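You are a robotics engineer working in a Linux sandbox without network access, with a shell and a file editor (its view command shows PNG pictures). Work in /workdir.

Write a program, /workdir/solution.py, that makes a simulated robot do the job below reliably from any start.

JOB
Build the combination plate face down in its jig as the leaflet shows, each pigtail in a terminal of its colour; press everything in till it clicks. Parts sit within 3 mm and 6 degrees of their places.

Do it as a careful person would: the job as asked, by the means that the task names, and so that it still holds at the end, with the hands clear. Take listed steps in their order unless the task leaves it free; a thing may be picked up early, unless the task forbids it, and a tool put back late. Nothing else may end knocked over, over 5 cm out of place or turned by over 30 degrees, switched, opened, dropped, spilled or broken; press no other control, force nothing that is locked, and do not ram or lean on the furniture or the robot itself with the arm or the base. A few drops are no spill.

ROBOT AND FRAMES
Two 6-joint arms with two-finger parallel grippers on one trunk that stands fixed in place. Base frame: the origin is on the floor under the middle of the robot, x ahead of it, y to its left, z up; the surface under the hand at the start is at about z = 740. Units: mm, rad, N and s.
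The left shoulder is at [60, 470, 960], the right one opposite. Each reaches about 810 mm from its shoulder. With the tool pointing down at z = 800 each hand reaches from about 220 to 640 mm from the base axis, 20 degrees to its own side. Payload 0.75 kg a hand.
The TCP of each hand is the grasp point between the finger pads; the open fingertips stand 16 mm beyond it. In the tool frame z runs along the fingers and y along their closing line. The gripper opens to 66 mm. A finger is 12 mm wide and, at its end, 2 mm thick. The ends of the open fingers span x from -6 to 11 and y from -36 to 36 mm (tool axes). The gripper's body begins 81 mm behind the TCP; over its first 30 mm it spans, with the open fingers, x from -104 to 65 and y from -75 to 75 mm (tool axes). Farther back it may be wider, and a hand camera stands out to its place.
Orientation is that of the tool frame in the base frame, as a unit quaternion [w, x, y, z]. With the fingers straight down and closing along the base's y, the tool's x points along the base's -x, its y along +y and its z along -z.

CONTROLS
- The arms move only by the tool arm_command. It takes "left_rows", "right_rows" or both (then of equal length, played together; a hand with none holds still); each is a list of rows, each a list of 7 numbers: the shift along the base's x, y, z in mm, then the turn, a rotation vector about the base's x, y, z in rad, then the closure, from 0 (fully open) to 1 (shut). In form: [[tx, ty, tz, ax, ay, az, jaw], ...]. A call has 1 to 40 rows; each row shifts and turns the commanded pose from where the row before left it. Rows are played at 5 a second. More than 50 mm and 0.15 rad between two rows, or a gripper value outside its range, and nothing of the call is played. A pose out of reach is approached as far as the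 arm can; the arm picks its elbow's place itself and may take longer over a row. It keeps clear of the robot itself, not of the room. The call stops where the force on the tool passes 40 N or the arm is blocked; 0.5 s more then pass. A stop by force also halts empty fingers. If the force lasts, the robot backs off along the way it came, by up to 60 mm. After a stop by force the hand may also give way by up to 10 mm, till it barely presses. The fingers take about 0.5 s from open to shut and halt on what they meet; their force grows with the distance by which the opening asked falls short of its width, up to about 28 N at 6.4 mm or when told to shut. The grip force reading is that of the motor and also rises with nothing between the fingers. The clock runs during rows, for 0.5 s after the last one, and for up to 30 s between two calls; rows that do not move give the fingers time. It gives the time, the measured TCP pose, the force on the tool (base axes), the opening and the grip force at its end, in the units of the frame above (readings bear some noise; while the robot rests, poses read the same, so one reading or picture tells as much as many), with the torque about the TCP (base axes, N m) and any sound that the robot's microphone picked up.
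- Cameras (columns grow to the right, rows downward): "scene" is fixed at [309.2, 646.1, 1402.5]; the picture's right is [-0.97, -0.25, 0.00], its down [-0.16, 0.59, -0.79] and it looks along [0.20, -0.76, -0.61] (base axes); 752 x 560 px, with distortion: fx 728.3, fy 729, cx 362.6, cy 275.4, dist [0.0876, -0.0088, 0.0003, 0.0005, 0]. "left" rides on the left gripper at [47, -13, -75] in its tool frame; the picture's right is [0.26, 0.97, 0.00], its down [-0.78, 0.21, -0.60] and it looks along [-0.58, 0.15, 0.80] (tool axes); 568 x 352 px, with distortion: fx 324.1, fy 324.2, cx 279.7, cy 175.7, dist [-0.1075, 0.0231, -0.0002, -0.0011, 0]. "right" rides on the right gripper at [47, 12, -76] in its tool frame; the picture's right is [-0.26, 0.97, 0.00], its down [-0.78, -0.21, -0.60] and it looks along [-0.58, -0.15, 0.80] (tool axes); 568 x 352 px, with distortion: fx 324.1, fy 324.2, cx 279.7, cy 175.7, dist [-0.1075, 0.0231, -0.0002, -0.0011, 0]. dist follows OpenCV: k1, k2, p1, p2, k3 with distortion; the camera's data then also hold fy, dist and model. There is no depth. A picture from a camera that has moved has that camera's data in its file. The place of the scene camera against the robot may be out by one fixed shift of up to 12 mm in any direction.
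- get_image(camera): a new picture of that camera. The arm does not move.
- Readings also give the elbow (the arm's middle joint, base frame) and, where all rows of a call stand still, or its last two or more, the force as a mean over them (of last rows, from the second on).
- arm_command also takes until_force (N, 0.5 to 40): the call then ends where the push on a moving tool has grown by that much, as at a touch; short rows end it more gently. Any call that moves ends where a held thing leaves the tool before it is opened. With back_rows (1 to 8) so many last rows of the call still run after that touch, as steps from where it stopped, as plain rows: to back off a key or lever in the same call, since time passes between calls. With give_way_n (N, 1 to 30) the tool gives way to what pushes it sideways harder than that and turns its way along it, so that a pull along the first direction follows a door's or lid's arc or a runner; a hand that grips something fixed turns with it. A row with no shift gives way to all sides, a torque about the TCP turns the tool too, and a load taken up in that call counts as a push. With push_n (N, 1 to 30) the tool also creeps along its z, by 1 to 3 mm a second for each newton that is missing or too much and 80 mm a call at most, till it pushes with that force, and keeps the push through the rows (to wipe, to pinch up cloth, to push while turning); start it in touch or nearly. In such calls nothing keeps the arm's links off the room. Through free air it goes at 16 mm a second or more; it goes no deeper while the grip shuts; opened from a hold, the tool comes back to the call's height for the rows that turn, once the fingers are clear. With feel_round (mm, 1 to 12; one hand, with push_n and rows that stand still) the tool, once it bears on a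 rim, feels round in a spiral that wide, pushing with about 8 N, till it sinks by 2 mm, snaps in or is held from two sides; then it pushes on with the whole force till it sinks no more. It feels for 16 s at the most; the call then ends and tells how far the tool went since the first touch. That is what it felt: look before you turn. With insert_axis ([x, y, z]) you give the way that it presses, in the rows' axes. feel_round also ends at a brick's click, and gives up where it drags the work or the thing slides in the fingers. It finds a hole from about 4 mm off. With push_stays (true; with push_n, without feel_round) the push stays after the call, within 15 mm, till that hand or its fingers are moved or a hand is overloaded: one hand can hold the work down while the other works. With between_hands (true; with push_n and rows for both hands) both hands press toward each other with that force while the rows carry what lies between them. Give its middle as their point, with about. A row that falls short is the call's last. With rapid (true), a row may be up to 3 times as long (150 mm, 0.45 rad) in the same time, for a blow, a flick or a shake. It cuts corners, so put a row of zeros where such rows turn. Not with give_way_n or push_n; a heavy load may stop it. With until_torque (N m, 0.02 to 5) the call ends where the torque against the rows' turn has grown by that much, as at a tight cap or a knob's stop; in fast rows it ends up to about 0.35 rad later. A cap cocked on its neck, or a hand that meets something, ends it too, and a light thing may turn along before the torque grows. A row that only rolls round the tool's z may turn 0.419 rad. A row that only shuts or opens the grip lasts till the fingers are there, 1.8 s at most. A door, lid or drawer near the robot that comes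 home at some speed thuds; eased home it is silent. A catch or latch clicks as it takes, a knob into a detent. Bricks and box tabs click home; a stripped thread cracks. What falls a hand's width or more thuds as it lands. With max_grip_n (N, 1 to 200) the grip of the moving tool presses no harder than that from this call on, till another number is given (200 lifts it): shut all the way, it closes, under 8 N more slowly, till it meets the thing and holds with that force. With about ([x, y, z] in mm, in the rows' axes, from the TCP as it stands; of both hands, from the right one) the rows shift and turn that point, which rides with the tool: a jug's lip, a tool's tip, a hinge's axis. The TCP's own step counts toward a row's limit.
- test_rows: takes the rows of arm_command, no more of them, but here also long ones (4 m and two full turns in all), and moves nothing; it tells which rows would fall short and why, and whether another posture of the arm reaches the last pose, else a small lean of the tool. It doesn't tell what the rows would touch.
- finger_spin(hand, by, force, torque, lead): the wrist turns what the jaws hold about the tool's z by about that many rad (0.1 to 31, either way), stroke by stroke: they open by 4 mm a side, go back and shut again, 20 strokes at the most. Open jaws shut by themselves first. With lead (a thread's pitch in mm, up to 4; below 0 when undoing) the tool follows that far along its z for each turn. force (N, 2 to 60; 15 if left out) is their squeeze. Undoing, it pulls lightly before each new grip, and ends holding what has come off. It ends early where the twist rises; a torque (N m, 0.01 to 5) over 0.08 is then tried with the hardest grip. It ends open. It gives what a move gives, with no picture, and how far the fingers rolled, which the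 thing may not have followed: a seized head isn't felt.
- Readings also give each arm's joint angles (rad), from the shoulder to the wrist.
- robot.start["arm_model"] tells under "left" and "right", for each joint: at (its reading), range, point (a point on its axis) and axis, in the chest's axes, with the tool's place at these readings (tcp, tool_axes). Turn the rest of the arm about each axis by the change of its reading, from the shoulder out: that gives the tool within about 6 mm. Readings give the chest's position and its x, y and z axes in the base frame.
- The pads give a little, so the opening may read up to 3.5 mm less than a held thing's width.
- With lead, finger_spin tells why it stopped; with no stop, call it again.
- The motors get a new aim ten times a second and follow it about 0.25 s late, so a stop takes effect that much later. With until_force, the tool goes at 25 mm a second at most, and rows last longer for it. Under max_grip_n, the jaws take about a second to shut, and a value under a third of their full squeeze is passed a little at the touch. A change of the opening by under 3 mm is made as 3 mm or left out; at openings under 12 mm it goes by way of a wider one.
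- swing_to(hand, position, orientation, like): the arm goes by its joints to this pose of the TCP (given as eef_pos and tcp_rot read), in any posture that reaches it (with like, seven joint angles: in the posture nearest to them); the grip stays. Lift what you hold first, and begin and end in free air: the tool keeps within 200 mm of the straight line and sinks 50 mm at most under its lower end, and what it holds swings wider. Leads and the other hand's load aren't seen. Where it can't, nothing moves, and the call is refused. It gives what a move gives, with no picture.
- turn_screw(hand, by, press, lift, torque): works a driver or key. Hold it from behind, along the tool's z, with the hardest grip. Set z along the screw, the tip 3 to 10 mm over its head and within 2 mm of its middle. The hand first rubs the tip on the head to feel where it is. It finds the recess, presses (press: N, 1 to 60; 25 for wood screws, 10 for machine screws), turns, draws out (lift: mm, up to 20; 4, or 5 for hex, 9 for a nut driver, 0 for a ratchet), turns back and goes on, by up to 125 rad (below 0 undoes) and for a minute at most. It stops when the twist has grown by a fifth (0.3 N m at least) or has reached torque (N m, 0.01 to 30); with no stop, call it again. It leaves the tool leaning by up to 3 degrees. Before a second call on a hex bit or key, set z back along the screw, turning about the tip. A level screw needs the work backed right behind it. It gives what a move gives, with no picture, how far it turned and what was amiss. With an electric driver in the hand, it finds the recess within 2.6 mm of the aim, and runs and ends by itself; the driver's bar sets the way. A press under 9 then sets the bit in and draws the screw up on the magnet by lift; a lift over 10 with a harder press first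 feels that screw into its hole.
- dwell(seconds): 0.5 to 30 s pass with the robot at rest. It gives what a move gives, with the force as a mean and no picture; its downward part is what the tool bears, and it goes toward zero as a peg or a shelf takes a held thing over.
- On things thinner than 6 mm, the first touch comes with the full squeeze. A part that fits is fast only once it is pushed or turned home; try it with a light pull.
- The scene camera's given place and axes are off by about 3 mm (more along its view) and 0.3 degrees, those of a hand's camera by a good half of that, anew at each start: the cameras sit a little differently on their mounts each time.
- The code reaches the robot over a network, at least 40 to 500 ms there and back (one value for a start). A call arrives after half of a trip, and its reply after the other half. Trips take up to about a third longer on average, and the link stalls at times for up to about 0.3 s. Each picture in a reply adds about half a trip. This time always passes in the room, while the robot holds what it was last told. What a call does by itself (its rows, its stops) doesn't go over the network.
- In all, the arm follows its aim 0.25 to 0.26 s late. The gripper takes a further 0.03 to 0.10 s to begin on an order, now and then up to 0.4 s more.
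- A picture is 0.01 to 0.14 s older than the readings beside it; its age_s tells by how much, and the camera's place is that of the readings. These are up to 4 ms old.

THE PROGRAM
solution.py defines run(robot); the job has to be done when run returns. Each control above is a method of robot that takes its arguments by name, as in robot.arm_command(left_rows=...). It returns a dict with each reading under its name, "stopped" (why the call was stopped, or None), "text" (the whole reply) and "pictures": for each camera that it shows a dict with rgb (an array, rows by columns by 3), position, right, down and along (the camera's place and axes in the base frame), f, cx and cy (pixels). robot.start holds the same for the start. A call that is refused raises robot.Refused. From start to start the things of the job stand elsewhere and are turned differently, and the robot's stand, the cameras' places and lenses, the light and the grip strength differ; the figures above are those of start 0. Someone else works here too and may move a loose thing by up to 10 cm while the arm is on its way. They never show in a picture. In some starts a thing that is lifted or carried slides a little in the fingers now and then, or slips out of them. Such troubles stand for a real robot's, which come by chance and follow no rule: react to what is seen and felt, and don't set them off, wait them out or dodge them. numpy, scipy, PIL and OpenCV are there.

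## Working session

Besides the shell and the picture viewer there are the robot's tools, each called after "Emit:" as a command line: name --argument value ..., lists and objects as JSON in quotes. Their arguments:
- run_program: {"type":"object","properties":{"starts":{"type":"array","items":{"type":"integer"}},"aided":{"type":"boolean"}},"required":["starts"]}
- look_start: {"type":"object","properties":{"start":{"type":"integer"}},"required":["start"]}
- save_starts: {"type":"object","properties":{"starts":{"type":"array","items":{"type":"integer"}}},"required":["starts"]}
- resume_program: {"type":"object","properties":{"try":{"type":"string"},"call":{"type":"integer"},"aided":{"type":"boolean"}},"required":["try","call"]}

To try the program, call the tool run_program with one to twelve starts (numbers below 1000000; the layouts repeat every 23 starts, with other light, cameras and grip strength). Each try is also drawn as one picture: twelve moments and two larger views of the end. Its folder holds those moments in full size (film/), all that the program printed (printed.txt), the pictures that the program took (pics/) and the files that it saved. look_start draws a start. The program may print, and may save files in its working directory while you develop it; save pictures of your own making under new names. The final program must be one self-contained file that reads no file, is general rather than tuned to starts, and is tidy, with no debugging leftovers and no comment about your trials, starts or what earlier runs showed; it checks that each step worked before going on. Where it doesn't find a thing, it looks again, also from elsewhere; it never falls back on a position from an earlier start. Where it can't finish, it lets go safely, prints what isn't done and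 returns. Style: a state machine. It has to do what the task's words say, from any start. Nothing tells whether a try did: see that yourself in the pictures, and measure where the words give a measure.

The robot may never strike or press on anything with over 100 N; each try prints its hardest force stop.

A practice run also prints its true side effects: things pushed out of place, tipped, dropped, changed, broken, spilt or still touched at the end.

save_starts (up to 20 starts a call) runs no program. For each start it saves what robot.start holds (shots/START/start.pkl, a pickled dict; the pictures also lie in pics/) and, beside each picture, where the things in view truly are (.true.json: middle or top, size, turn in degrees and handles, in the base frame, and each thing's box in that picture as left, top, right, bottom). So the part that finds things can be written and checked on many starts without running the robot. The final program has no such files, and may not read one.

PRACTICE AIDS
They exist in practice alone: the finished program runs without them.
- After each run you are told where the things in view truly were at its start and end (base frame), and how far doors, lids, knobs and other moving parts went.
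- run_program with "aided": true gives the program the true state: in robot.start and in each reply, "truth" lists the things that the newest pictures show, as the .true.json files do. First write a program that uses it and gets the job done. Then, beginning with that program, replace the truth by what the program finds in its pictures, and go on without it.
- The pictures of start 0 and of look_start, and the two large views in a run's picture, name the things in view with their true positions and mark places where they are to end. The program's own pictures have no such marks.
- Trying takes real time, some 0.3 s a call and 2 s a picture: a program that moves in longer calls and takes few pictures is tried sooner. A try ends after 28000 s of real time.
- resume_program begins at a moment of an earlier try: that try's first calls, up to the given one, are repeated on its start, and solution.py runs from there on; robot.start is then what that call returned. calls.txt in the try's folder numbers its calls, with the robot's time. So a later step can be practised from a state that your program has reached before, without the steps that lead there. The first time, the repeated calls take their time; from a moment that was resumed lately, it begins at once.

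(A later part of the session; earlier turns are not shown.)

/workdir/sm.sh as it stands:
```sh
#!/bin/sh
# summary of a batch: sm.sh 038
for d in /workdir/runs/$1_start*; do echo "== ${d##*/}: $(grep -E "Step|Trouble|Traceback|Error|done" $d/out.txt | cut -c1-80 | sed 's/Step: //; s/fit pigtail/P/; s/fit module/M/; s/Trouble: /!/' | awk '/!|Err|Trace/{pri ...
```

```bash
cd /workdir; cat src/80_job.py src/70_hands.py
```

```text
# ---------------------------------------------------------------------------
# The job, as a state machine. Each state does one step, checks it and names the next state.
# ---------------------------------------------------------------------------

FIRM_PRESS = (6, 10, 14, 18, 22, 26, 30, 34, 38, 42)
LIGHT_PRESS = (4, 8, 11, 13)
WIRE_PRESS = (4, 7, 10, 13, 15, 17, 19, 21)
SIDE_STEPS = (0.0, 0.5, -0.5, 1.0, -1.0)
TRIES = 4
MOST_STEPS = 45


def sits(part, seat, height, turn=3.0, aside=2.2):
    """Whether a part lies within so many mm above and beside its seat, and within so many degrees of it."""
    T, centre = part.T, pose(part.kind.centre)
    if part.kind is WIRE:
        T = T @ pose(rotation=rot_z(-heading((inverse(seat) @ T)[:3, 0])))
    miss = difference(T @ centre, seat @ centre)
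    note('  sits', part.name, twist(T @ centre, seat @ centre))
    return np.linalg.norm(miss[:2]) < aside and miss[2] < height and np.linalg.norm(miss[3:]) < turn * DEG


class Job(Hands):
    """The steps of the leaflet."""

    def __init__(self, robot):
        super().__init__(robot)
        self.frame_turns = [np.eye(4), HALF_TURN]

    def run(self, state='look_round'):
        failures = steps = 0
        while state and failures < TRIES and steps < MOST_STEPS:
            steps += 1
            checkpoint(self, state)
            print('Step:', state.replace('_', ' '))
            try:
                state, failures = getattr(self, state)(), 0
            except (Trouble, self.robot.Refused) as trouble:
                print('Trouble:', trouble)
                failures += 1
                self.recover()
        for arm in self.arms:
            self.park(arm)

    def recover(self):
        """Put down what is still held, and take the hands up from the table."""
        for arm in self.arms:
            try:
                if arm.load and arm.grip.holds(arm.opening):
                    arm.relax()
                    arm.rise(LIFT, 4)
                    self.check_hold(arm)
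                    self.put_away(arm)
            except (Trouble, self.robot.Refused) as trouble:
                print('Trouble:', trouble)
            if arm.load:
                arm.load[0].seat = None
                self.let_go(arm)
            elif arm not in self.parked:
                arm.rise(LIFT)

    def named(self, name):
        return next((part for part in self.parts if part.name == name), None)

    def slot(self, name):
        """The seat of a module in the frame, as the frame was last seen."""
        frame = levelled(self.named('frame').T, JIG_TOP + PLATE_FLOOR)
        if frame[:3, 0] @ self.jig[:3, 0] < 0:
            frame = frame @ HALF_TURN
        return frame @ pose(SLOTS[name] * Y_AXIS)

    def terminal(self, name, colour):
        """The seat of a pigtail in a module, as the module was last seen."""
        module = levelled(self.named(name).T, JIG_TOP + PLATE_FLOOR)
        return module @ pose([TERMINALS[name][colour], 0, MODULE_HEIGHT - TERMINAL_DEPTH])

    def locate_build(self):
        """Look at the plate in the jig, and from it place all that has clicked into it."""
        plate = self.named('plate')
        before = levelled(plate.T, JIG_TOP)
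        self.locate(plate)
        if not any(sits(plate, self.jig @ turn, 3.0) for turn in (np.eye(4), HALF_TURN)):
            raise Trouble('the plate has left its place in the jig')
        plate.T = levelled(plate.T, JIG_TOP)
        for part in self.parts:
            if part.clicked:
                part.T = part.seat = plate.T @ inverse(before) @ part.T

    def frame_seats(self, turns):
        return [levelled(self.named('plate').T, JIG_TOP + PLATE_FLOOR) @ turn for turn in turns]

    def frame_turn(self):
        """How the frame is turned in the plate."""
        return np.eye(4) if self.named('plate').T[:3, 0] @ self.named('frame').T[:3, 0] > 0 else HALF_TURN

    def set_aside(self, part):
        move = self.fetch(part, self.stops(part, part.kind.rests[:1]), False)
        self.set_down(move.arm, move.target)

    def ready_module(self, name):
        """The module of this name, just seen standing upright. Modules are stood up and read till it is found."""
        for _ in range(10):
            loose = [part for part in self.of_kind(MODULE) if not part.clicked]
            part = min(loose, key=lambda part: (part.name != name, part.name != 'module', part.T[2, 2] < 0.9,
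                                                part.centre[0]))
            self.locate(part)
            if part.name == name:
                return part
            if part.name == 'module':
                self.set_aside(part)
        raise Trouble(f'the {name} was not told from the other modules')

    def look_round(self):
        self.survey()
        return 'lay_plate'

    def lay_plate(self):
        plate, seats = self.named('plate'), [self.jig, self.jig @ HALF_TURN]
        for part in self.parts:
            if part is not plate and (np.abs(apply(inverse(self.jig) @ part.T, part.kind.points)[:, :2]) < (46, 66)).all(1).any():
                self.locate(part)
                self.set_aside(part)
        self.locate(plate)
        if not any(sits(plate, seat, 2.2) for seat in seats):
            move = self.fetch(plate, [(seat, 0.0) for seat in seats])
            self.lay(move.arm, move.target)
            self.locate(plate)
            if not sits(plate, move.target, 2.2):
                raise Trouble('the plate does not lie flat in the jig')
        return 'lay_frame'

    def lay_frame(self):
        frame, seats = self.named('frame'), self.frame_seats(self.frame_turns)
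        self.locate(frame)
        if not any(sits(frame, seat, 4.5, 2.5) for seat in seats):
            move = self.fetch(frame, [(seat, 0.0) for seat in seats])
            self.lay(move.arm, move.target)
            self.locate(frame)
            if not sits(frame, move.target, 4.5, 2.5):
                raise Trouble('the frame does not lie flat in the plate')
        return 'try_frame'

    def try_frame(self):
        """The frame looks the same both ways round, but holds the socket at one end only: feel for its catch."""
        socket, frame = self.ready_module('socket'), self.named('frame')
        self.locate(frame)
        seat = self.slot('socket')
        arm = self.fetch(socket, [(seat, 0.0)]).arm
        self.present(arm, seat)
        for side_step in SIDE_STEPS:
            aim = seat @ pose((0.3 + side_step) * Y_AXIS)
            self.enter(arm, aim, 9)
            if self.press(arm, aim, LIGHT_PRESS, 11.5) < 11.5:
                break
            self.back_out(arm, aim)
        else:
            raise Trouble('the socket does not go into its slot')
        frame.clicked |= self.snapped()
        self.let_go(arm)
        self.locate(socket)
        if not sits(socket, seat, 16, 12, 4):
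            raise Trouble('the socket did not stay in its slot')
        return 'turn_frame' if sits(socket, seat, 3, 12, 4) else 'click_frame'

    def turn_frame(self):
        for part in self.of_kind(MODULE):
            if part.seat is not None:
                self.locate(part)
                self.set_aside(part)
        self.frame_turns = [self.frame_turn() @ HALF_TURN]
        return 'lay_frame'

    def click_frame(self):
        plate, frame = self.named('plate'), self.named('frame')
        if not frame.clicked:
            self.locate(frame)
            places = [(frame.T, 0.0)]
            move = plan_move(self.arms, CENTRE_GRIPS, places, places, [], self.terrain(frame), True)
            if not move:
                raise Trouble('no hand can press the frame')
            self.take(frame, move)
            self.press(move.arm, frame.T, FIRM_PRESS)
            frame.clicked = self.snapped()
            self.let_go(move.arm)
            if not frame.clicked:
                raise Trouble('the frame did not click')
        frame.T = frame.seat = self.frame_seats([self.frame_turn()])[0]
        plate.clicked, plate.T = True, levelled(plate.T, JIG_TOP)
        return 'fit_module'

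    def fit_module(self):
        name = next((name for name in SLOTS if not (self.named(name) and self.named(name).clicked)), None)
        if not name:
            return 'read_pigtails'
        part = self.ready_module(name)
        self.locate_build()
        seat = self.slot(name)
        if sits(part, seat, 15, 10, 3):
            move = self.plan(part, [(seat, 0.0)], True)
            self.take(part, move)
            self.press(move.arm, seat, FIRM_PRESS)
            if not self.snapped():
                self.back_out(move.arm, seat)
        else:
            move = self.fetch(part, [(seat, 0.0)])
        if not self.snapped():
            self.present(move.arm, seat)
            for side_step in SIDE_STEPS:
                aim = seat @ pose(side_step * Y_AXIS)
                self.enter(move.arm, aim, 10)
                height = self.press(move.arm, aim, FIRM_PRESS)
                if self.snapped():
                    break
                self.back_out(move.arm, aim)
            else:
                if name == 'socket' and height < 3:
                    self.put_away(move.arm)
                    return 'turn_frame'
                raise Trouble(f'the {name} did not click')
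        self.let_go(move.arm)
        part.clicked, part.T, part.seat = True, seat, seat
        return 'fit_module'

    def read_pigtails(self):
        views = self.views_of(self.block[:3, 3] + 25 * UP, 220, 3, slope=45 * DEG)
        for view in views: keep('block', view, P=self.block)
        found = read_pigtails(views, self.block)
        if len(found) < len(WIRE_TONES):
            raise Trouble('not all pigtails were seen in the block')
        self.parts = [part for part in self.parts if part.kind is not WIRE]
        for colour, T in found.items():
            self.parts.append(Part(f'{colour} pigtail', WIRE, T))
            self.parts[-1].seat = T
        return 'fit_pigtail'

    def fit_pigtail(self):
        due = [(name, colour) for name in SLOTS for colour in TERMINALS[name] if not self.named(f'{colour} pigtail').clicked]
        if not due:
            return 'check'
        name, colour = due[0]
        self.locate_build()
        part, seat = self.named(f'{colour} pigtail'), self.terminal(name, colour)
        self.locate(part)
        move = self.fetch(part, spun(seat))
        arm = move.arm
        self.present(arm, move.target)
        for _ in range(4):
            self.enter(arm, seat, 4)
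            self.press(arm, seat, WIRE_PRESS)
            if self.snapped():
                break
            self.back_out(arm, seat)
        else:
            raise Trouble(f'the {part.name} did not click')
        self.let_go(arm)
        part.clicked, part.T, part.seat = True, seat, seat
        return 'fit_pigtail'

    def check(self):
        self.locate_build()
        for name in SLOTS:
            self.locate(self.named(name))
            for colour in TERMINALS[name]:
                part = self.named(f'{colour} pigtail')
                self.locate(part)
                sits(part, self.terminal(name, colour), 3, 6, 3)
        return None


# ---------------------------------------------------------------------------
# Handling the parts.
# ---------------------------------------------------------------------------

# How far above its seat each kind of part first meets the seat's rim.
LEAD = {PLATE: 10.0, FRAME: 10.0, MODULE: 16.0, WIRE: 13.0}
PRESS_HEIGHT = {FRAME: 10.0, MODULE: 20.0, WIRE: 48.0}
MOST_FORCE = 33.0


def grip_spread(tool, T):
    """Information matrix of a held part's pose: the pads leave it free only in their own plane."""
    R = tool[:3, :3].T
    arm = np.cross(np.eye(3), tool[:3, 3] - T[:3, 3]).T
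    A = np.block([[R, R @ arm], [np.zeros((3, 3)), R]]) / np.array([4, 0.6, 4, 1.5 * DEG, 9 * DEG, 1.5 * DEG])[:, None]
    return A.T @ A


class Hands(Bench):
    """The bench, with the skills of the hands on it."""

    def plan(self, part, goals, fitting):
        """The next carry toward one of the goals. A part that is hard to get at is first fetched nearer."""
        kind, terrain = part.kind, self.terrain(part)
        sources = spun(part.T) if kind is WIRE else [(part.T, 0.0)]
        move = plan_move(self.arms, kind.grips, sources, goals, self.stops(part, kind.rests[:3]), terrain, fitting)
        if move:
            return move
        stops, moves = self.stops(part, sorted(kind.rests, key=lambda T: -T[2, :3] @ part.T[2, :3])[:1]), []
        for pivot, holds, most in skew_grips(kind):
            sources = [(nudged(part.T @ pose(pivot), np.r_[np.zeros(5), a * DEG]) @ inverse(pose(pivot)), abs(a) / 10)
                       for a in range(-most, most + 1, 5)]
            moves.append(plan_move(self.arms, holds, sources, stops, [], terrain, False))
        move = min(filter(None, moves), key=lambda move: move.cost, default=None)
        if not move:
            raise Trouble(f'no hand can take the {part.name} where it has to go')
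        move.final = False
        return move

    def take(self, part, move):
        """Close the fingers on a part, after a last look at it from over it."""
        arm, grip, kind = move.arm, move.grip, part.kind
        on_part = inverse(part.T) @ move.source @ grip.T
        goal = part.T @ on_part
        self.travel(arm, shifted(goal, max(LIFT, 12 - self.terrain().hand_gap(goal, FULL_OPENING, 1)) * UP))
        if arm.opening < FULL_OPENING - 3:
            arm.open_to(FULL_OPENING)
        view = arm.look()
        prior = spread(1.5, 1.5, 0.7, 0.1 if kind is WIRE else 2)
        fit = search_shape([view], kind.shape, [part.T], prior, 3, self.around(part))[0]
        keep('hover ' + part.name, view, P=fit.T)
        note('  hover %.2f n%d' % (fit.support, fit.count), twist(fit.T, part.T))
        if fit.count > 25 and fit.support < 0.3:
            raise Trouble(f'the {part.name} is no longer there')
        if fit.count > 25 and fit.support > 0.5:
            part.T = fit.T
            goal = part.T @ on_part
        arm.open_to(grip.opening)
        top = np.clip(apply(part.T, kind.points)[:, 2].max() - apply(goal, TIP)[2], 3, 14)
        for _ in range(3):
            miss = arm.approach(shifted(goal, (top + 4) * UP), TIP, 0.8)
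            left = arm.lower(goal, TIP)
            note('  take miss %.1f left %.1f' % (miss, left), twist(arm.tool(), goal))
            if left > -1.6 and np.linalg.norm(arm.miss(goal, TIP)[:2]) < 2.5:
                break
        if left > 1.5:
            arm.relax()
        arm.open_to(0)
        note('    width', arm.opening, 'of', grip.width)
        if not grip.holds(arm.opening):
            arm.open_to(grip.opening)
            raise Trouble(f'the fingers missed the {part.name}')
        arm.load, arm.grip = (part, inverse(grip.T)), grip
        self.heard.clear()

    def check_hold(self, arm):
        part, held = arm.load
        part.T = arm.tool() @ held
        if not arm.grip.holds(arm.opening):
            raise Trouble(f'the {part.name} slipped out of the fingers')

    def fetch(self, part, goals, fitting=True):
        """Pick a part up so that it can go to one of the goals, by way of the table if need be; return that move."""
        name = part.name
        for _ in range(5):
            move = self.plan(part, goals, fitting)
            self.take(part, move)
            part.seat = None
            move.arm.rise(LIFT, 4)
            self.check_hold(move.arm)
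            if move.final:
                return move
            self.set_down(move.arm, move.target)
            self.locate(part)
            if fitting and part.name != name:
                raise Trouble(f'the {name} was lost sight of')
        raise Trouble(f'no good grip on the {part.name} was reached')

    def set_down(self, arm, place):
        part, held = arm.load
        if part.kind is WIRE:
            self.lay(arm, place)
            return
        goal = place @ inverse(held)
        self.travel(arm, shifted(goal, LIFT * UP))
        self.check_hold(arm)
        arm.approach(shifted(goal, 8 * UP), held[:3, 3], 3)
        left = arm.lower(goal, held[:3, 3])
        note('  set down left %.1f' % left)
        self.let_go(arm)

    def put_away(self, arm):
        """Set the held part down at the handiest free place."""
        part, held = arm.load
        grip = Grip(inverse(held), arm.grip.centre, arm.grip.width, arm.grip.opening, False, 0)
        places = self.stops(part, part.kind.rests[:3])
        costs = grip_costs([arm], [grip], [T for T, _ in places], self.terrain(part)).ravel() + [c for _, c in places]
        if not np.isfinite(costs.min()):
            raise Trouble(f'there is no place to put the {part.name} down')
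        part.seat = None
        self.set_down(arm, places[np.argmin(costs)][0])

    def let_go(self, arm):
        part, held = arm.load
        part.T = arm.tool() @ held
        arm.relax()
        arm.open_to(arm.grip.opening)
        arm.load = None
        arm.rise(max(LIFT, apply(part.T, part.kind.points)[:, 2].max() - apply(arm.tool(), TIP)[2] + 12))

    def measure(self, arm, beside):
        """Find how the part lies in the hand, from the other hand's view and a new one of its own."""
        part, held = arm.load
        tool, views = arm.tool(), [beside, arm.look()]
        beside.cover(finger(arm.opening) + HAND_BODY, tool)
        guesses = [tool @ pose(TIP, rot_y(a * DEG)) @ pose(-TIP) @ held for a in (0, -5, 5, -12, 12, -22, 22)]
        fit = search_shape(views, part.kind.shape, guesses, grip_spread(tool, guesses[0]), 7, self.around(part))[0]
        for view in views: keep('held ' + part.name, view, P=fit.T)
        note('  held %.2f n%d' % (fit.support, fit.count), twist(fit.T, guesses[0]), 'dist %d' % np.linalg.norm(beside.T[:3, 3] - part.centre))
        if fit.support < 0.35:
            raise Trouble(f'the {part.name} was not seen well in the hand')
        part.T, arm.load = fit.T, (part, inverse(tool) @ fit.T)
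        return arm.load[1]

    def aim(self, arm, seat):
        """The tool pose that puts the held part in its seat."""
        part, held = arm.load
        if part.kind is WIRE:
            seat = seat @ pose(rotation=rot_z(heading((inverse(seat) @ arm.tool() @ held)[:3, 0])))
        goal = seat @ inverse(held)
        if not arm.reaches(goal, 1):
            raise Trouble(f'the {part.name} has turned too far in the hand')
        return goal

    def present(self, arm, seat):
        """Bring the held part over a seat, and the other hand's camera beside it."""
        part, held = arm.load
        self.travel(arm, shifted(seat @ inverse(held), (LEAD[part.kind] + 20) * UP))
        self.check_hold(arm)
        below = apply(part.T, [0, 0, 5])
        self.measure(arm, self.view_of(below, 170, arms=[self.other(arm)], slope=35 * DEG, worker=arm))

    def enter(self, arm, seat, short):
        """Lower the presented part into its seat, to so far short of home; return the height that is left."""
        part, held = arm.load
        above = (LEAD[part.kind] + 4) * UP
        for _ in range(3):
            arm.approach(shifted(self.aim(arm, seat), above), held[:3, 3])
            self.check_hold(arm)
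            held = self.measure(arm, self.other(arm).look())
            goal = self.aim(arm, seat)
            miss = arm.miss(shifted(goal, above), held[:3, 3])
            if np.linalg.norm(miss[3:]) < 1.8 * DEG and np.linalg.norm(miss[:2]) < 3 and miss[2] < 3:
                break
        miss = arm.settle(shifted(goal, above), held[:3, 3])
        note('  enter miss %.1f' % miss, twist(arm.tool() @ held, goal @ held))
        left = arm.lower(shifted(goal, short * UP), held[:3, 3]) + short
        note('  entered left %.1f' % left, twist(arm.tool() @ held, goal @ held), arm.wrench[2])
        part.seat = seat
        return left

    def back_out(self, arm, seat):
        """Lift the held part straight out of its seat."""
        part, held = arm.load
        arm.relax()
        arm.rise(max(LEAD[part.kind] + 6 - (arm.tool() @ held)[2, 3] + seat[2, 3], 4), 4)
        self.check_hold(arm)

    def lay(self, arm, seat):
        """Lay the held part loosely in a seat."""
        self.present(arm, seat)
        for tries_left in (2, 1, 0):
            if self.enter(arm, seat, 1.5) < 4.5 or not tries_left:
                break
            self.back_out(arm, seat)
        self.let_go(arm)

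    def snapped(self):
        return any('snap' in sound or 'click' in sound for sound in self.heard)

    def press(self, arm, seat, forces, enough=-np.inf):
        """Press the held part ever harder, till it clicks, stands on a rim or is low enough; return its height."""
        part, held = arm.load
        point = apply(held, [0, 0, PRESS_HEIGHT[part.kind]])
        heights = [(arm.tool() @ held)[2, 3] - seat[2, 3]] * 2
        for force in forces:
            on_rim = force > 20 and heights[-1] > max(LEAD[part.kind] - 5, heights[0] - 2)
            if self.snapped() or on_rim or heights[-1] < enough or arm.wrench[2] > MOST_FORCE:
                break
            free = arm.press(force, point, seat[:3, 3], max(heights[-2] - heights[-1], 0))
            heights.append((arm.tool() @ held)[2, 3] - seat[2, 3])
            note('    press', force, twist(arm.tool() @ held, seat @ pose(rotation=rot_z(heading((inverse(seat) @ arm.tool() @ held)[:3, 0]) * (part.kind is WIRE)))), arm.wrench[2], self.heard, level=2)
            if not free:
                break
        note('  pressed', force, 'Fz %.0f' % arm.wrench[2], np.round(heights[1:], 1), self.heard)
        arm.relax()
        return heights[-1]
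```

```bash
cd /workdir; cat src/60_bench.py src/35_shapes.py
```

```text
# ---------------------------------------------------------------------------
# What is known of the table, and looking at it.
# ---------------------------------------------------------------------------

SURVEY_TARGETS = [np.array([x, y, TABLE_Z]) for y in (320, 160, 0, -180, -360) for x in (350, 600)]


def spun(T, step=10):
    """A pigtail's pose turned all round its axis, as pairs of a pose and a cost."""
    return [(T @ pose(rotation=rot_z(a * DEG)), 0.0) for a in range(0, 360, step)]


class Trouble(Exception):
    """A step didn't work out."""


class Part:
    """A part of the job: T is where it was last seen, seat where it belongs once that is settled."""

    def __init__(self, name, kind, T):
        self.name, self.kind, self.T = name, kind, T
        self.seat = None
        self.clicked = False

    @property
    def centre(self):
        return apply(self.T, self.kind.centre)


class Bench:
    """The table with what stands on it, and both arms."""

    def __init__(self, robot):
        self.robot = robot
        self.heard = []
        self.arms = [Arm(robot, side, self.heard) for side in ('right', 'left')]
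        self.ground = unseen_ground()
        self.jig = self.block = None
        self.parts = []
        self.parked = set()

    def other(self, arm):
        return self.arms[arm is self.arms[0]]

    def of_kind(self, kind):
        return [part for part in self.parts if part.kind is kind]

    def things(self, without=None):
        things = [(JIG, self.jig), (BLOCK, self.block)]
        things += [(part.kind.shape, part.T) for part in self.parts if part is not without]
        return [(shape, T) for shape, T in things if T is not None]

    def around(self, part):
        return nearby(self.things(part), part.centre)

    def terrain(self, without=None):
        return Terrain(self.ground, self.things(without))

    def park(self, arm):
        if arm not in self.parked:
            self.travel(arm, pose(arm.chain.shoulder + [270, 40 * arm.chain.sign, 40], DOWN), alone=False)
            self.parked.add(arm)

    def travel(self, arm, goal, alone=True):
        """Bring a hand, with the part that it may hold, to a pose in free air."""
        if alone:
            self.park(self.other(arm))
        self.parked.discard(arm)
        part, held = arm.load or (None, None)
        way = route(arm, goal, self.terrain(part), arm.opening, part and apply(held, part.kind.points))
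        if not arm.follow(way[:-1]):
            raise Trouble(f'the {arm.side} arm was stopped on its way: {arm.reply["stopped"]}')
        arm.swing(way[-1])

    def view_of(self, target, distance, earlier=(), arms=None, slope=60 * DEG, novelty=0.0, worker=None):
        """Take a picture of a point, from another side than the earlier ones, and past a hand that works there."""
        terrain, choices = self.terrain(), []
        for arm, farther in itertools.product(arms or self.arms, (0, 50, 110, 190)):
            tools = viewpoints(arm, target, distance + farther)
            sight, q = tools[:, :3, :3] @ arm.mount[:3, 2], arm.joints(tools)
            cost = 0.5 * posture_cost(arm, tools) + 4 * (np.arcsin(-sight[:, 2]) - slope) ** 2 + farther / 35
            cost += 0.15 * np.abs(q - arm.q).sum(1) + 0.3 * (arm in self.parked)
            for view in earlier:
                cost += 4 * np.exp(8 * (sight @ unit(target - view.T[:3, 3]) - 1))
                cost += novelty * np.exp(-np.square((q - view.q) / 0.8).sum(1))
            choices += [(cost[k], arm, tools[k]) for k in np.nonzero(np.isfinite(cost))[0]]
        for _, arm, tool in sorted(choices, key=lambda choice: choice[0]):
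            if terrain.hand_gap(tool, FULL_OPENING, 2) > 20 and (not worker or sees_past(worker, arm, tool, target)):
                self.travel(arm, tool, alone=not worker)
                if arm.opening < FULL_OPENING - 3:
                    arm.open_to(FULL_OPENING)
                return arm.look()
        raise Trouble('there is no place to look from')

    def views_of(self, target, distance, count, **options):
        views = []
        for _ in range(count):
            views.append(self.view_of(target, distance, views, **options))
        return views

    def calibrate_on(self, guess):
        """Calibrate both arms on a jig that is thought to be there; return the calibration and its views, or None."""
        calibration, views = Calibration(self.arms, guess), []
        for arm in self.arms:
            own = []
            while calibration.count(arm) < 7 and len(own) - calibration.count(arm) < 4:
                own.append(self.view_of(calibration.jig[:3, 3], 190 if own else 240, own, [arm], novelty=8))
                calibration.add(own[-1], jig_in(own[-1], calibration.jig))
            if calibration.count(arm) < 5:
                return None
            views += own
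        return calibration, views

    def calibrate(self):
        views = [View(picture) for picture in self.robot.start['pictures'].values()]
        for _ in range(2):
            for guess in spot_jig(views)[:2]:
                result = self.calibrate_on(guess)
                if result:
                    return result
            views = [self.view_of(target, 380) for target in SURVEY_TARGETS]
        raise Trouble('the jig was not found')

    def survey(self):
        """Calibrate the arms, find the things of the job and map the rest."""
        self.ground, self.jig, self.block, self.parts = unseen_ground(), None, None, []
        calibration, views = self.calibrate()
        for target in SURVEY_TARGETS:
            views.append(self.view_of(target, 380))
            calibration.add(views[-1], jig_in(views[-1], calibration.jig))
        for view in views:
            view.T = view.arm.tool(view.q) @ view.arm.mount
            keep('survey', view, J=calibration.jig)
        note('jig', calibration.jig[:3, 3], [(calibration.count(arm), (arm.offsets / DEG).round(1)) for arm in self.arms])
        self.jig, self.block = calibration.jig, spot_block(views)
        for name, kind, count in (('frame', FRAME, 1), ('plate', PLATE, 1), ('module', MODULE, 3)):
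            poses = spot_parts(views, kind, self.things(), self.terrain())[:count]
            if len(poses) < count:
                raise Trouble(f'a {name} was not found')
            self.parts += [Part(name, kind, T) for T in poses]
            for view, T in itertools.product(views, poses):
                view.cover(kind.shape.bulk, T)
        self.parts += [Part('pigtail', WIRE, T) for T in hole_poses(self.block)]
        for view, (shape, T) in itertools.product(views, self.things()):
            view.cover(shape.bulk, T)
        self.ground = ground_map(views)

    def locate(self, part):
        """Look closely at a part, and search for it if it isn't where it was."""
        for count in (2, 3, 3):
            views = self.views_of(part.centre, 170, count)
            guesses, prior = variations(part.T, [0], 5), spread(4, 5)
            if part.clicked:
                guesses, prior = [part.T], spread(2, 0.4)
            elif part.seat is not None:
                guesses += [shifted(T, height * UP) for T in variations(part.seat, [0], 5) for height in (0, 7, 14)]
            else:
                place = pose([*part.centre[:2], apply(part.T, part.kind.points)[:, 2].min()])
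                guesses += lying_poses(part.kind, place @ pose(rotation=rot_z(heading(part.T[:3, 0]))))
            fit = search_shape(views, part.kind.shape, guesses, prior, 8, self.around(part))[0]
            for view in views: keep('locate ' + part.name, view, P=fit.T)
            note('  locate', part.name, '%.2f n%d' % (fit.support, fit.count), apply(fit.T, part.kind.centre).round(1), 'moved', twist(fit.T, part.T))
            if fit.support > (0.36 if part.kind is FRAME else 0.45):
                part.T = fit.T
                if part.kind is MODULE and not part.clicked:
                    self.identify(part, views)
                return
            if not part.clicked:
                self.search(part)
        raise Trouble(f'the {part.name} was not seen well')

    def identify(self, part, views):
        """Name a module by its terminals. One that doesn't stand upright has no name."""
        reading = None
        if tilt_of(part.T) < 15 * DEG:
            for view in views: keep('upright', view, P=part.T)
            reading = read_module(views, part.T) or read_module(self.views_of(part.centre, 150, 3), part.T)
        part.name, part.T = reading or ('module', part.T)
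        for other in self.of_kind(MODULE):
            if other is not part and other.name == part.name:
                (part if other.clicked else other).name = 'module'

    def search(self, part):
        """Find a part that has been moved or dropped: near its last place first, then anywhere."""
        near = [np.r_[np.clip(part.centre[:2] + step, (300, -450), (640, 400)), TABLE_Z]
                for step in itertools.product((-60, 60), (-70, 70))]
        others = [other for other in self.parts if other is not part and other.kind is not WIRE]
        views = []
        for targets, distance in ((near, 300), (SURVEY_TARGETS, 380)):
            views += [self.view_of(target, distance) for target in targets]
            for view, other in itertools.product(views, others):
                if other.seat is None:
                    view.cover(other.kind.shape.bulk, other.T)
            for T in spot_parts(views, part.kind, self.things(part), self.terrain(part)):
                centre = apply(T, part.kind.centre)
                if all(np.linalg.norm(other.centre - centre) > 15 for other in others if other.kind is part.kind):
                    part.T, part.seat = T, None
                    return
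        raise Trouble(f'the {part.name} was not found')

    def stops(self, part, rests):
        """Free places where a part may be set down, as pairs of a pose and a cost."""
        if part.kind is WIRE:
            others = [other.centre for other in self.parts if other is not part]
            free = [T for T in hole_poses(self.block) if np.linalg.norm(apply(T, WIRE.centre) - others, axis=1).min() > 15]
            return [place for T in free[:1] + free[1:][-1:] for place in spun(T, 30)]
        taken = self.terrain(part).height[::CELL, ::CELL] > TABLE_Z
        room = ndimage.distance_transform_edt(~taken) * CELL - part.kind.radius
        cost = np.linalg.norm(GRID - (self.jig[:2, 3] - [150, 0]), axis=-1) / 200 + np.maximum(45 - room, 0) / 20
        cost[(room < 8) | (np.abs(GRID[..., 0] - 410) > 110) | ~WORK_AREA] = np.inf
        places = []
        for _ in range(4):
            i, j = np.unravel_index(np.argmin(cost), cost.shape)
            if np.isfinite(cost[i, j]):
                places += [(U @ rest, cost[i, j]) for rest in rests
                           for U in variations(pose([*GRID[i, j], TABLE_Z]), range(0, 360, 30))]
            cost[np.linalg.norm(GRID - GRID[i, j], axis=-1) < 100] = np.inf
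        return places


# ---------------------------------------------------------------------------
# The things of the job, each in its own frame, and the ways to hold them.
# ---------------------------------------------------------------------------

JIG_TOP = TABLE_Z + 17.5
BLOCK_TOP = TABLE_Z + 22
TRAY_FLOOR, TRAY_RAIL = TABLE_Z + 5, TABLE_Z + 13
HOLE_DEPTH = 12.0
BLOCK_HOLES = np.array([(x, y, 0.0) for x in (18, -18) for y in (48, 16, -16, -48)])
WIRE_LENGTH, WIRE_RADIUS, BARE_END = 76.0, 1.75, 11.0
PLATE_FLOOR = 2.0
MODULE_HEIGHT = 34.0
TERMINAL_DEPTH = 13.0

# What the leaflet shows from above: the y of each module's slot in the frame, and the x of each of its terminals.
SLOTS = {'socket': 23.7, 'switch': 0.0, 'bell push': -23.7}
TERMINALS = {'socket': {'blue': 13, 'green': 0, 'red': -13},
             'switch': {'black': 10, 'brown': -10},
             'bell push': {'yellow': 10, 'white': -10}}


def jig_shape():
    """Origin: the middle of the board's top; y along its length."""
    section = [(0, 0), (10, 0), (10, 9.7), (2.3, 9.7), (0, 4.5)]
    side = np.array([(40.1 + u, y, z) for u, z in section for y in (30, 54)])
    end = np.array([(x, 59.75 + u, z) for u, z in section for x in (-22, 22)])
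    return Shape([box(-62, 62, -85, 85, -16, 0)] + mirrored([side], 0, 1) + mirrored([end], 1),
                 mirrored([circle((52, 77, 2.4), 3.5, 12)], 0, 1))


def plate_shape():
    """Origin: the middle of its face; y along its length."""
    sides = [box(23.3, 39.5, -59, 59, 0, PLATE_FLOOR), box(37.3, 39.5, -59, 59, 0, 8.7)]
    ends = [box(-39.5, 39.5, 36.1, 59, 0, PLATE_FLOOR), box(-39.5, 39.5, 56.8, 59, 0, 8.7)]
    return Shape(mirrored(sides, 0) + mirrored(ends, 1))


def frame_shape():
    """Origin: the middle of its flat side; y along its length."""
    def collar(inner, outer):
        return [(inner, 0), (outer, 0), (outer, 15.8), (inner + 1.3, 15.8), (inner, 12.8)]

    sides = [box(22.7, 36.5, -56, 56, 0, 2.5), box(35.3, 36.5, -56, 56, 0, 5.2),
             np.array([(x, y, z) for x, z in collar(22.7, 26.5) for y in (-38.5, 38.5)])]
    ends = [box(-36.5, 36.5, 35.1, 56, 0, 2.5), box(-36.5, 36.5, 54.8, 56, 0, 5.2), box(-23, 23, 11.5, 12.3, 0, 14),
            np.array([(x, y, z) for y, z in collar(35.1, 38.5) for x in (-23, 23)])]
    return Shape(mirrored(sides, 0) + mirrored(ends, 1), mirrored([circle((22, 48.9, 2.5), 3.3, 10)], 0, 1))


def module_shape():
    """Origin: the middle of its face; x along its length, z toward the terminals."""
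    body = np.array([(s * x, y, z) for x, z in ((21.1, 0), (22.6, 1.5), (22.6, 18))
                     for s in (-1, 1) for y in (-10.6, 10.6)])
    return Shape([body, box(-25.5, 25.5, -10.6, 10.6, 17.8, 20.3), box(-20.1, 20.1, -10.3, 10.3, 20, MODULE_HEIGHT)],
                 spacing=1.5)


JIG = jig_shape()
BLOCK = Shape([box(-36, 36, -64, 64, -22, 0)], [circle(hole, 3.2, 8) for hole in BLOCK_HOLES])
X_AXIS, Y_AXIS, _ = np.eye(3)


class Grip:
    """A pose of the tool on a part, and the point that it closes on, in the part's frame."""

    def __init__(self, T, centre, width, opening, fits, cost, slack=3.5):
        self.T, self.centre, self.width, self.opening = T, tuple(centre), width, opening
        self.fits, self.cost, self.slack = fits, cost, slack

    def holds(self, reading):
        return max(self.width - self.slack - 1, 0.6) < reading < self.width + self.slack


def grips(centre, closing, up, width, leans, depth, side=99.0, spare=7.0, fits=-1, cost=0.0, most=8.0):
    """Grips that close on centre, leaning from up about the closing line, each both ways round.

    The fingertips go as far past the centre as depth (against up) and side allow.
    Those that lean by no more than fits degrees serve to fit the part.
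    """
    found = []
    for lean in leans:
        sine, cosine = abs(math.sin(lean * DEG)), abs(math.cos(lean * DEG))
        past = min((depth - TIP_HALF_WIDTH * sine) / max(cosine, 1e-3),
                   (side - TIP_HALF_WIDTH * cosine) / max(sine, 1e-3), most)
        along = -rot(closing * lean * DEG) @ up
        for y in (closing, -closing):
            R = np.c_[np.cross(y, along), y, along]
            T = pose(centre + along * past - R @ TIP, R)
            found.append(Grip(T, centre, width, min(width + 2 * spare, FULL_OPENING), abs(lean) <= fits, cost))
    return found


class Kind:
    """A kind of part: its shape, its grips, and the ways it rests on a table (poses with the table at z = 0)."""

    def __init__(self, shape, holds, rests):
        self.shape, self.grips = shape, holds
        self.centre = (shape.corners.min(0) + shape.corners.max(0)) / 2
        self.radius = np.linalg.norm(shape.corners - self.centre, axis=1).max()
        self.points = surface(shape.bulk, 5)
        turned = [pose(rotation=R) @ pose(-self.centre) for R in rests]
        self.rests = [shifted(T, -apply(T, shape.corners)[:, 2].min() * UP) for T in turned]


def plate_kind():
    holds = []
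    for s in (-1, 1):
        for y, cost in ((0, 0.0), (-24, 1.0), (24, 1.0)):
            holds += grips([s * 38.4, y, 6], X_AXIS, UP, 2.2, range(-55, 56, 5), 3.4, fits=45, cost=cost)
        holds += grips([0, s * 57.9, 6], Y_AXIS, UP, 2.2, range(-50, 51, 5), 3.4, fits=45, cost=1.5)
    return Kind(plate_shape(), holds, [np.eye(3)])


def collar_grips(y, cost):
    return grips([0, y, 12], X_AXIS, UP, 53, range(-55, 56, 5), 6.2, spare=6, fits=45, cost=cost)


def frame_kind():
    holds = list(CENTRE_GRIPS)
    for s in (-1, 1):
        holds += collar_grips(s * 28, 0.8)
        holds += grips([0, s * 36.8, 12], Y_AXIS, UP, 3.4, range(-40, 41, 5), 6.2, fits=40, cost=1.0)
    return Kind(frame_shape(), holds, [np.eye(3)])


def module_kind():
    holds = grips([0, 0, 28.6], X_AXIS, UP, 40, range(-90, 91, 5), 7.0, 8.5, fits=45)
    holds += grips([0, 0, 8], X_AXIS, -UP, 45, range(-90, 91, 10), 8.5, 8.5, cost=0.3)
    for s in (-1, 1):
        flat, leans = s * Y_AXIS, range(-50, 51, 5)
        holds += grips([0, 0, 17], UP, flat, MODULE_HEIGHT, leans, 8.5, spare=9, cost=0.3)
        holds += grips([0, 0, 17], Y_AXIS, s * UP, 21, range(-90, 91, 15), 12, spare=9, cost=0.3)
        holds += grips([s * 12, 0, 17], Y_AXIS, s * X_AXIS, 21, range(-45, 46, 15), 12, spare=9, cost=0.5)
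        for x in (-10, 0, 10):
            holds += grips([x, s * 3, 17], UP, flat, MODULE_HEIGHT, leans, 8.5, spare=10, cost=1.5, most=0)
        holds += grips([0, s * 3, 28.6], X_AXIS, flat, 40, range(0, s * 51, s * 5), 8.5, spare=10, cost=1.5, most=0)
        holds += grips([0, s * 3, 9], X_AXIS, flat, 45, range(0, -s * 51, -s * 5), 8.5, spare=10, cost=1.5, most=0)
    return Kind(module_shape(), holds, [rot_x(a * DEG) for a in (0, 90, -90, 180)] + [rot_y(90 * DEG)])


def wire_kind():
    """Origin: the end that goes into the terminal; z along it."""
    shape = Rod([(0, BARE_END, 1.05), (BARE_END, WIRE_LENGTH - BARE_END, WIRE_RADIUS),
                 (WIRE_LENGTH - BARE_END, WIRE_LENGTH, 1.05)])
    holds = []
    for height, past, cost in ((42, 8, 0.0), (50, 8, 0.15), (58, 8, 0.4), (62, 5, 1.0)):
        holds += grips([0, 0, height], Y_AXIS, UP, 3.5, range(0, 56, 5), 12, spare=5.5, fits=55, cost=cost, most=past)
    return Kind(shape, holds, [])


CENTRE_GRIPS = collar_grips(0, 0.0) + collar_grips(-12, 0.3) + collar_grips(12, 0.3)
PLATE, FRAME, MODULE, WIRE = plate_kind(), frame_kind(), module_kind(), wire_kind()


def skew_grips(kind):
    """Sets of grips that turn the part into line as they close: (pivot, grips, greatest skew in degrees)."""
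    if kind is MODULE:
        return [(kind.centre, [Grip(g.T, g.centre, g.width, FULL_OPENING, False, g.cost, 16) for g in kind.grips], 45)]
    walls = [grip for grip in kind.grips if grip.width < 5 and kind is not WIRE]
    return [(centre, list(group), 30) for centre, group in itertools.groupby(walls, lambda grip: grip.centre)]
```

```bash
cd /workdir; ./sm.sh 038 900
```

```text
== 038_start0:  ok4; click frame; M;[368] !the socket has turned too far in the hand;  M;[415] !the plate was not seen well;  M;[446] !the plate was not seen well;  M;[477] !the plate was not seen well; [447]
== 038_start1:  ok4; turn frame; lay frame; try frame; click frame; M; M; M; M; read; P;[866] !the blue pigtail has turned too far in the hand;  P;[936] !the right arm was stopped on its way: stopped in row 4 (right han;  P; P; P; P; P; P; P;[1556] !the white pigtail did not click;  P;Traceback (most recent call last):; KeyError: <<run_path>.Kind object at 0x7f5f1a25c8a0>; [1605]
== 038_start11:  ok4;[288] !the module is no longer there;  try frame; turn frame; lay frame; try frame; click frame; M; M; M; M; read; P; P;[953] !the green pigtail has turned too far in the hand; [963] !the green pigtail has turned too far in the hand;  P;Traceback (most recent call last):; KeyError: <<run_path>.Kind object at 0x7f90448448a0>; [967]
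== 038_start12:  ok4;[256] !the module is no longer there;  try frame; turn frame; lay frame; try frame; click frame; M; M; M; M; read; P; P; P;[1301] !the red pigtail did not click;  P; P;[1511] !the black pigtail has turned too far in the hand;  P;[1581] !the right arm was stopped on its way: stopped in row 5 (right ha;  P;[1668] !the black pigtail has turned too far in the hand;  P;[1788] !the black pigtail has turned too far in the hand; [1798] !the black pigtail was not seen well in the hand; [1722]
== 038_start20:  ok4; turn frame; lay frame; try frame; click frame; M; M; M;[743] !the bell push has turned too far in the hand;  M; M; read; P; P; P; P; P; P;[1219] !the yellow pigtail has turned too far in the hand;  P;[1324] !the yellow pigtail has turned too far in the hand;  P;[1403] !the yellow pigtail has turned too far in the hand;  P;[1552] !the yellow pigtail has turned too far in the hand; [1456]
== 038_start3:  ok4; click frame; M; M; M; M; read; P; P; P; P; P; P; P; P; check;[1253]
== 038_start7:  ok4;[345] !the right arm was stopped on its way: stopped in row 6 (right han;  try frame; click frame; M; M;[621] !the switch has turned too far in the hand;  M; M; M; read; P; P; P; P; P; P; P;[1357] !the white pigtail has turned too far in the hand;  P;[1601] !the white pigtail did not click; [1611] !the white pigtail was not seen well in the hand;  P;Traceback (most recent call last):; KeyError: <<run_path>.Kind object at 0x7f721d0648a0>; [1615]
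== 038_start9:  ok4; click frame; M; M; M; M; read; P; P; P; P; P; P; P;[1030] !the white pigtail has turned too far in the hand;  P;[1174] !the white pigtail has turned too far in the hand;  P;[1303] !the white pigtail has turned too far in the hand;  P; P; check;[1407]
```

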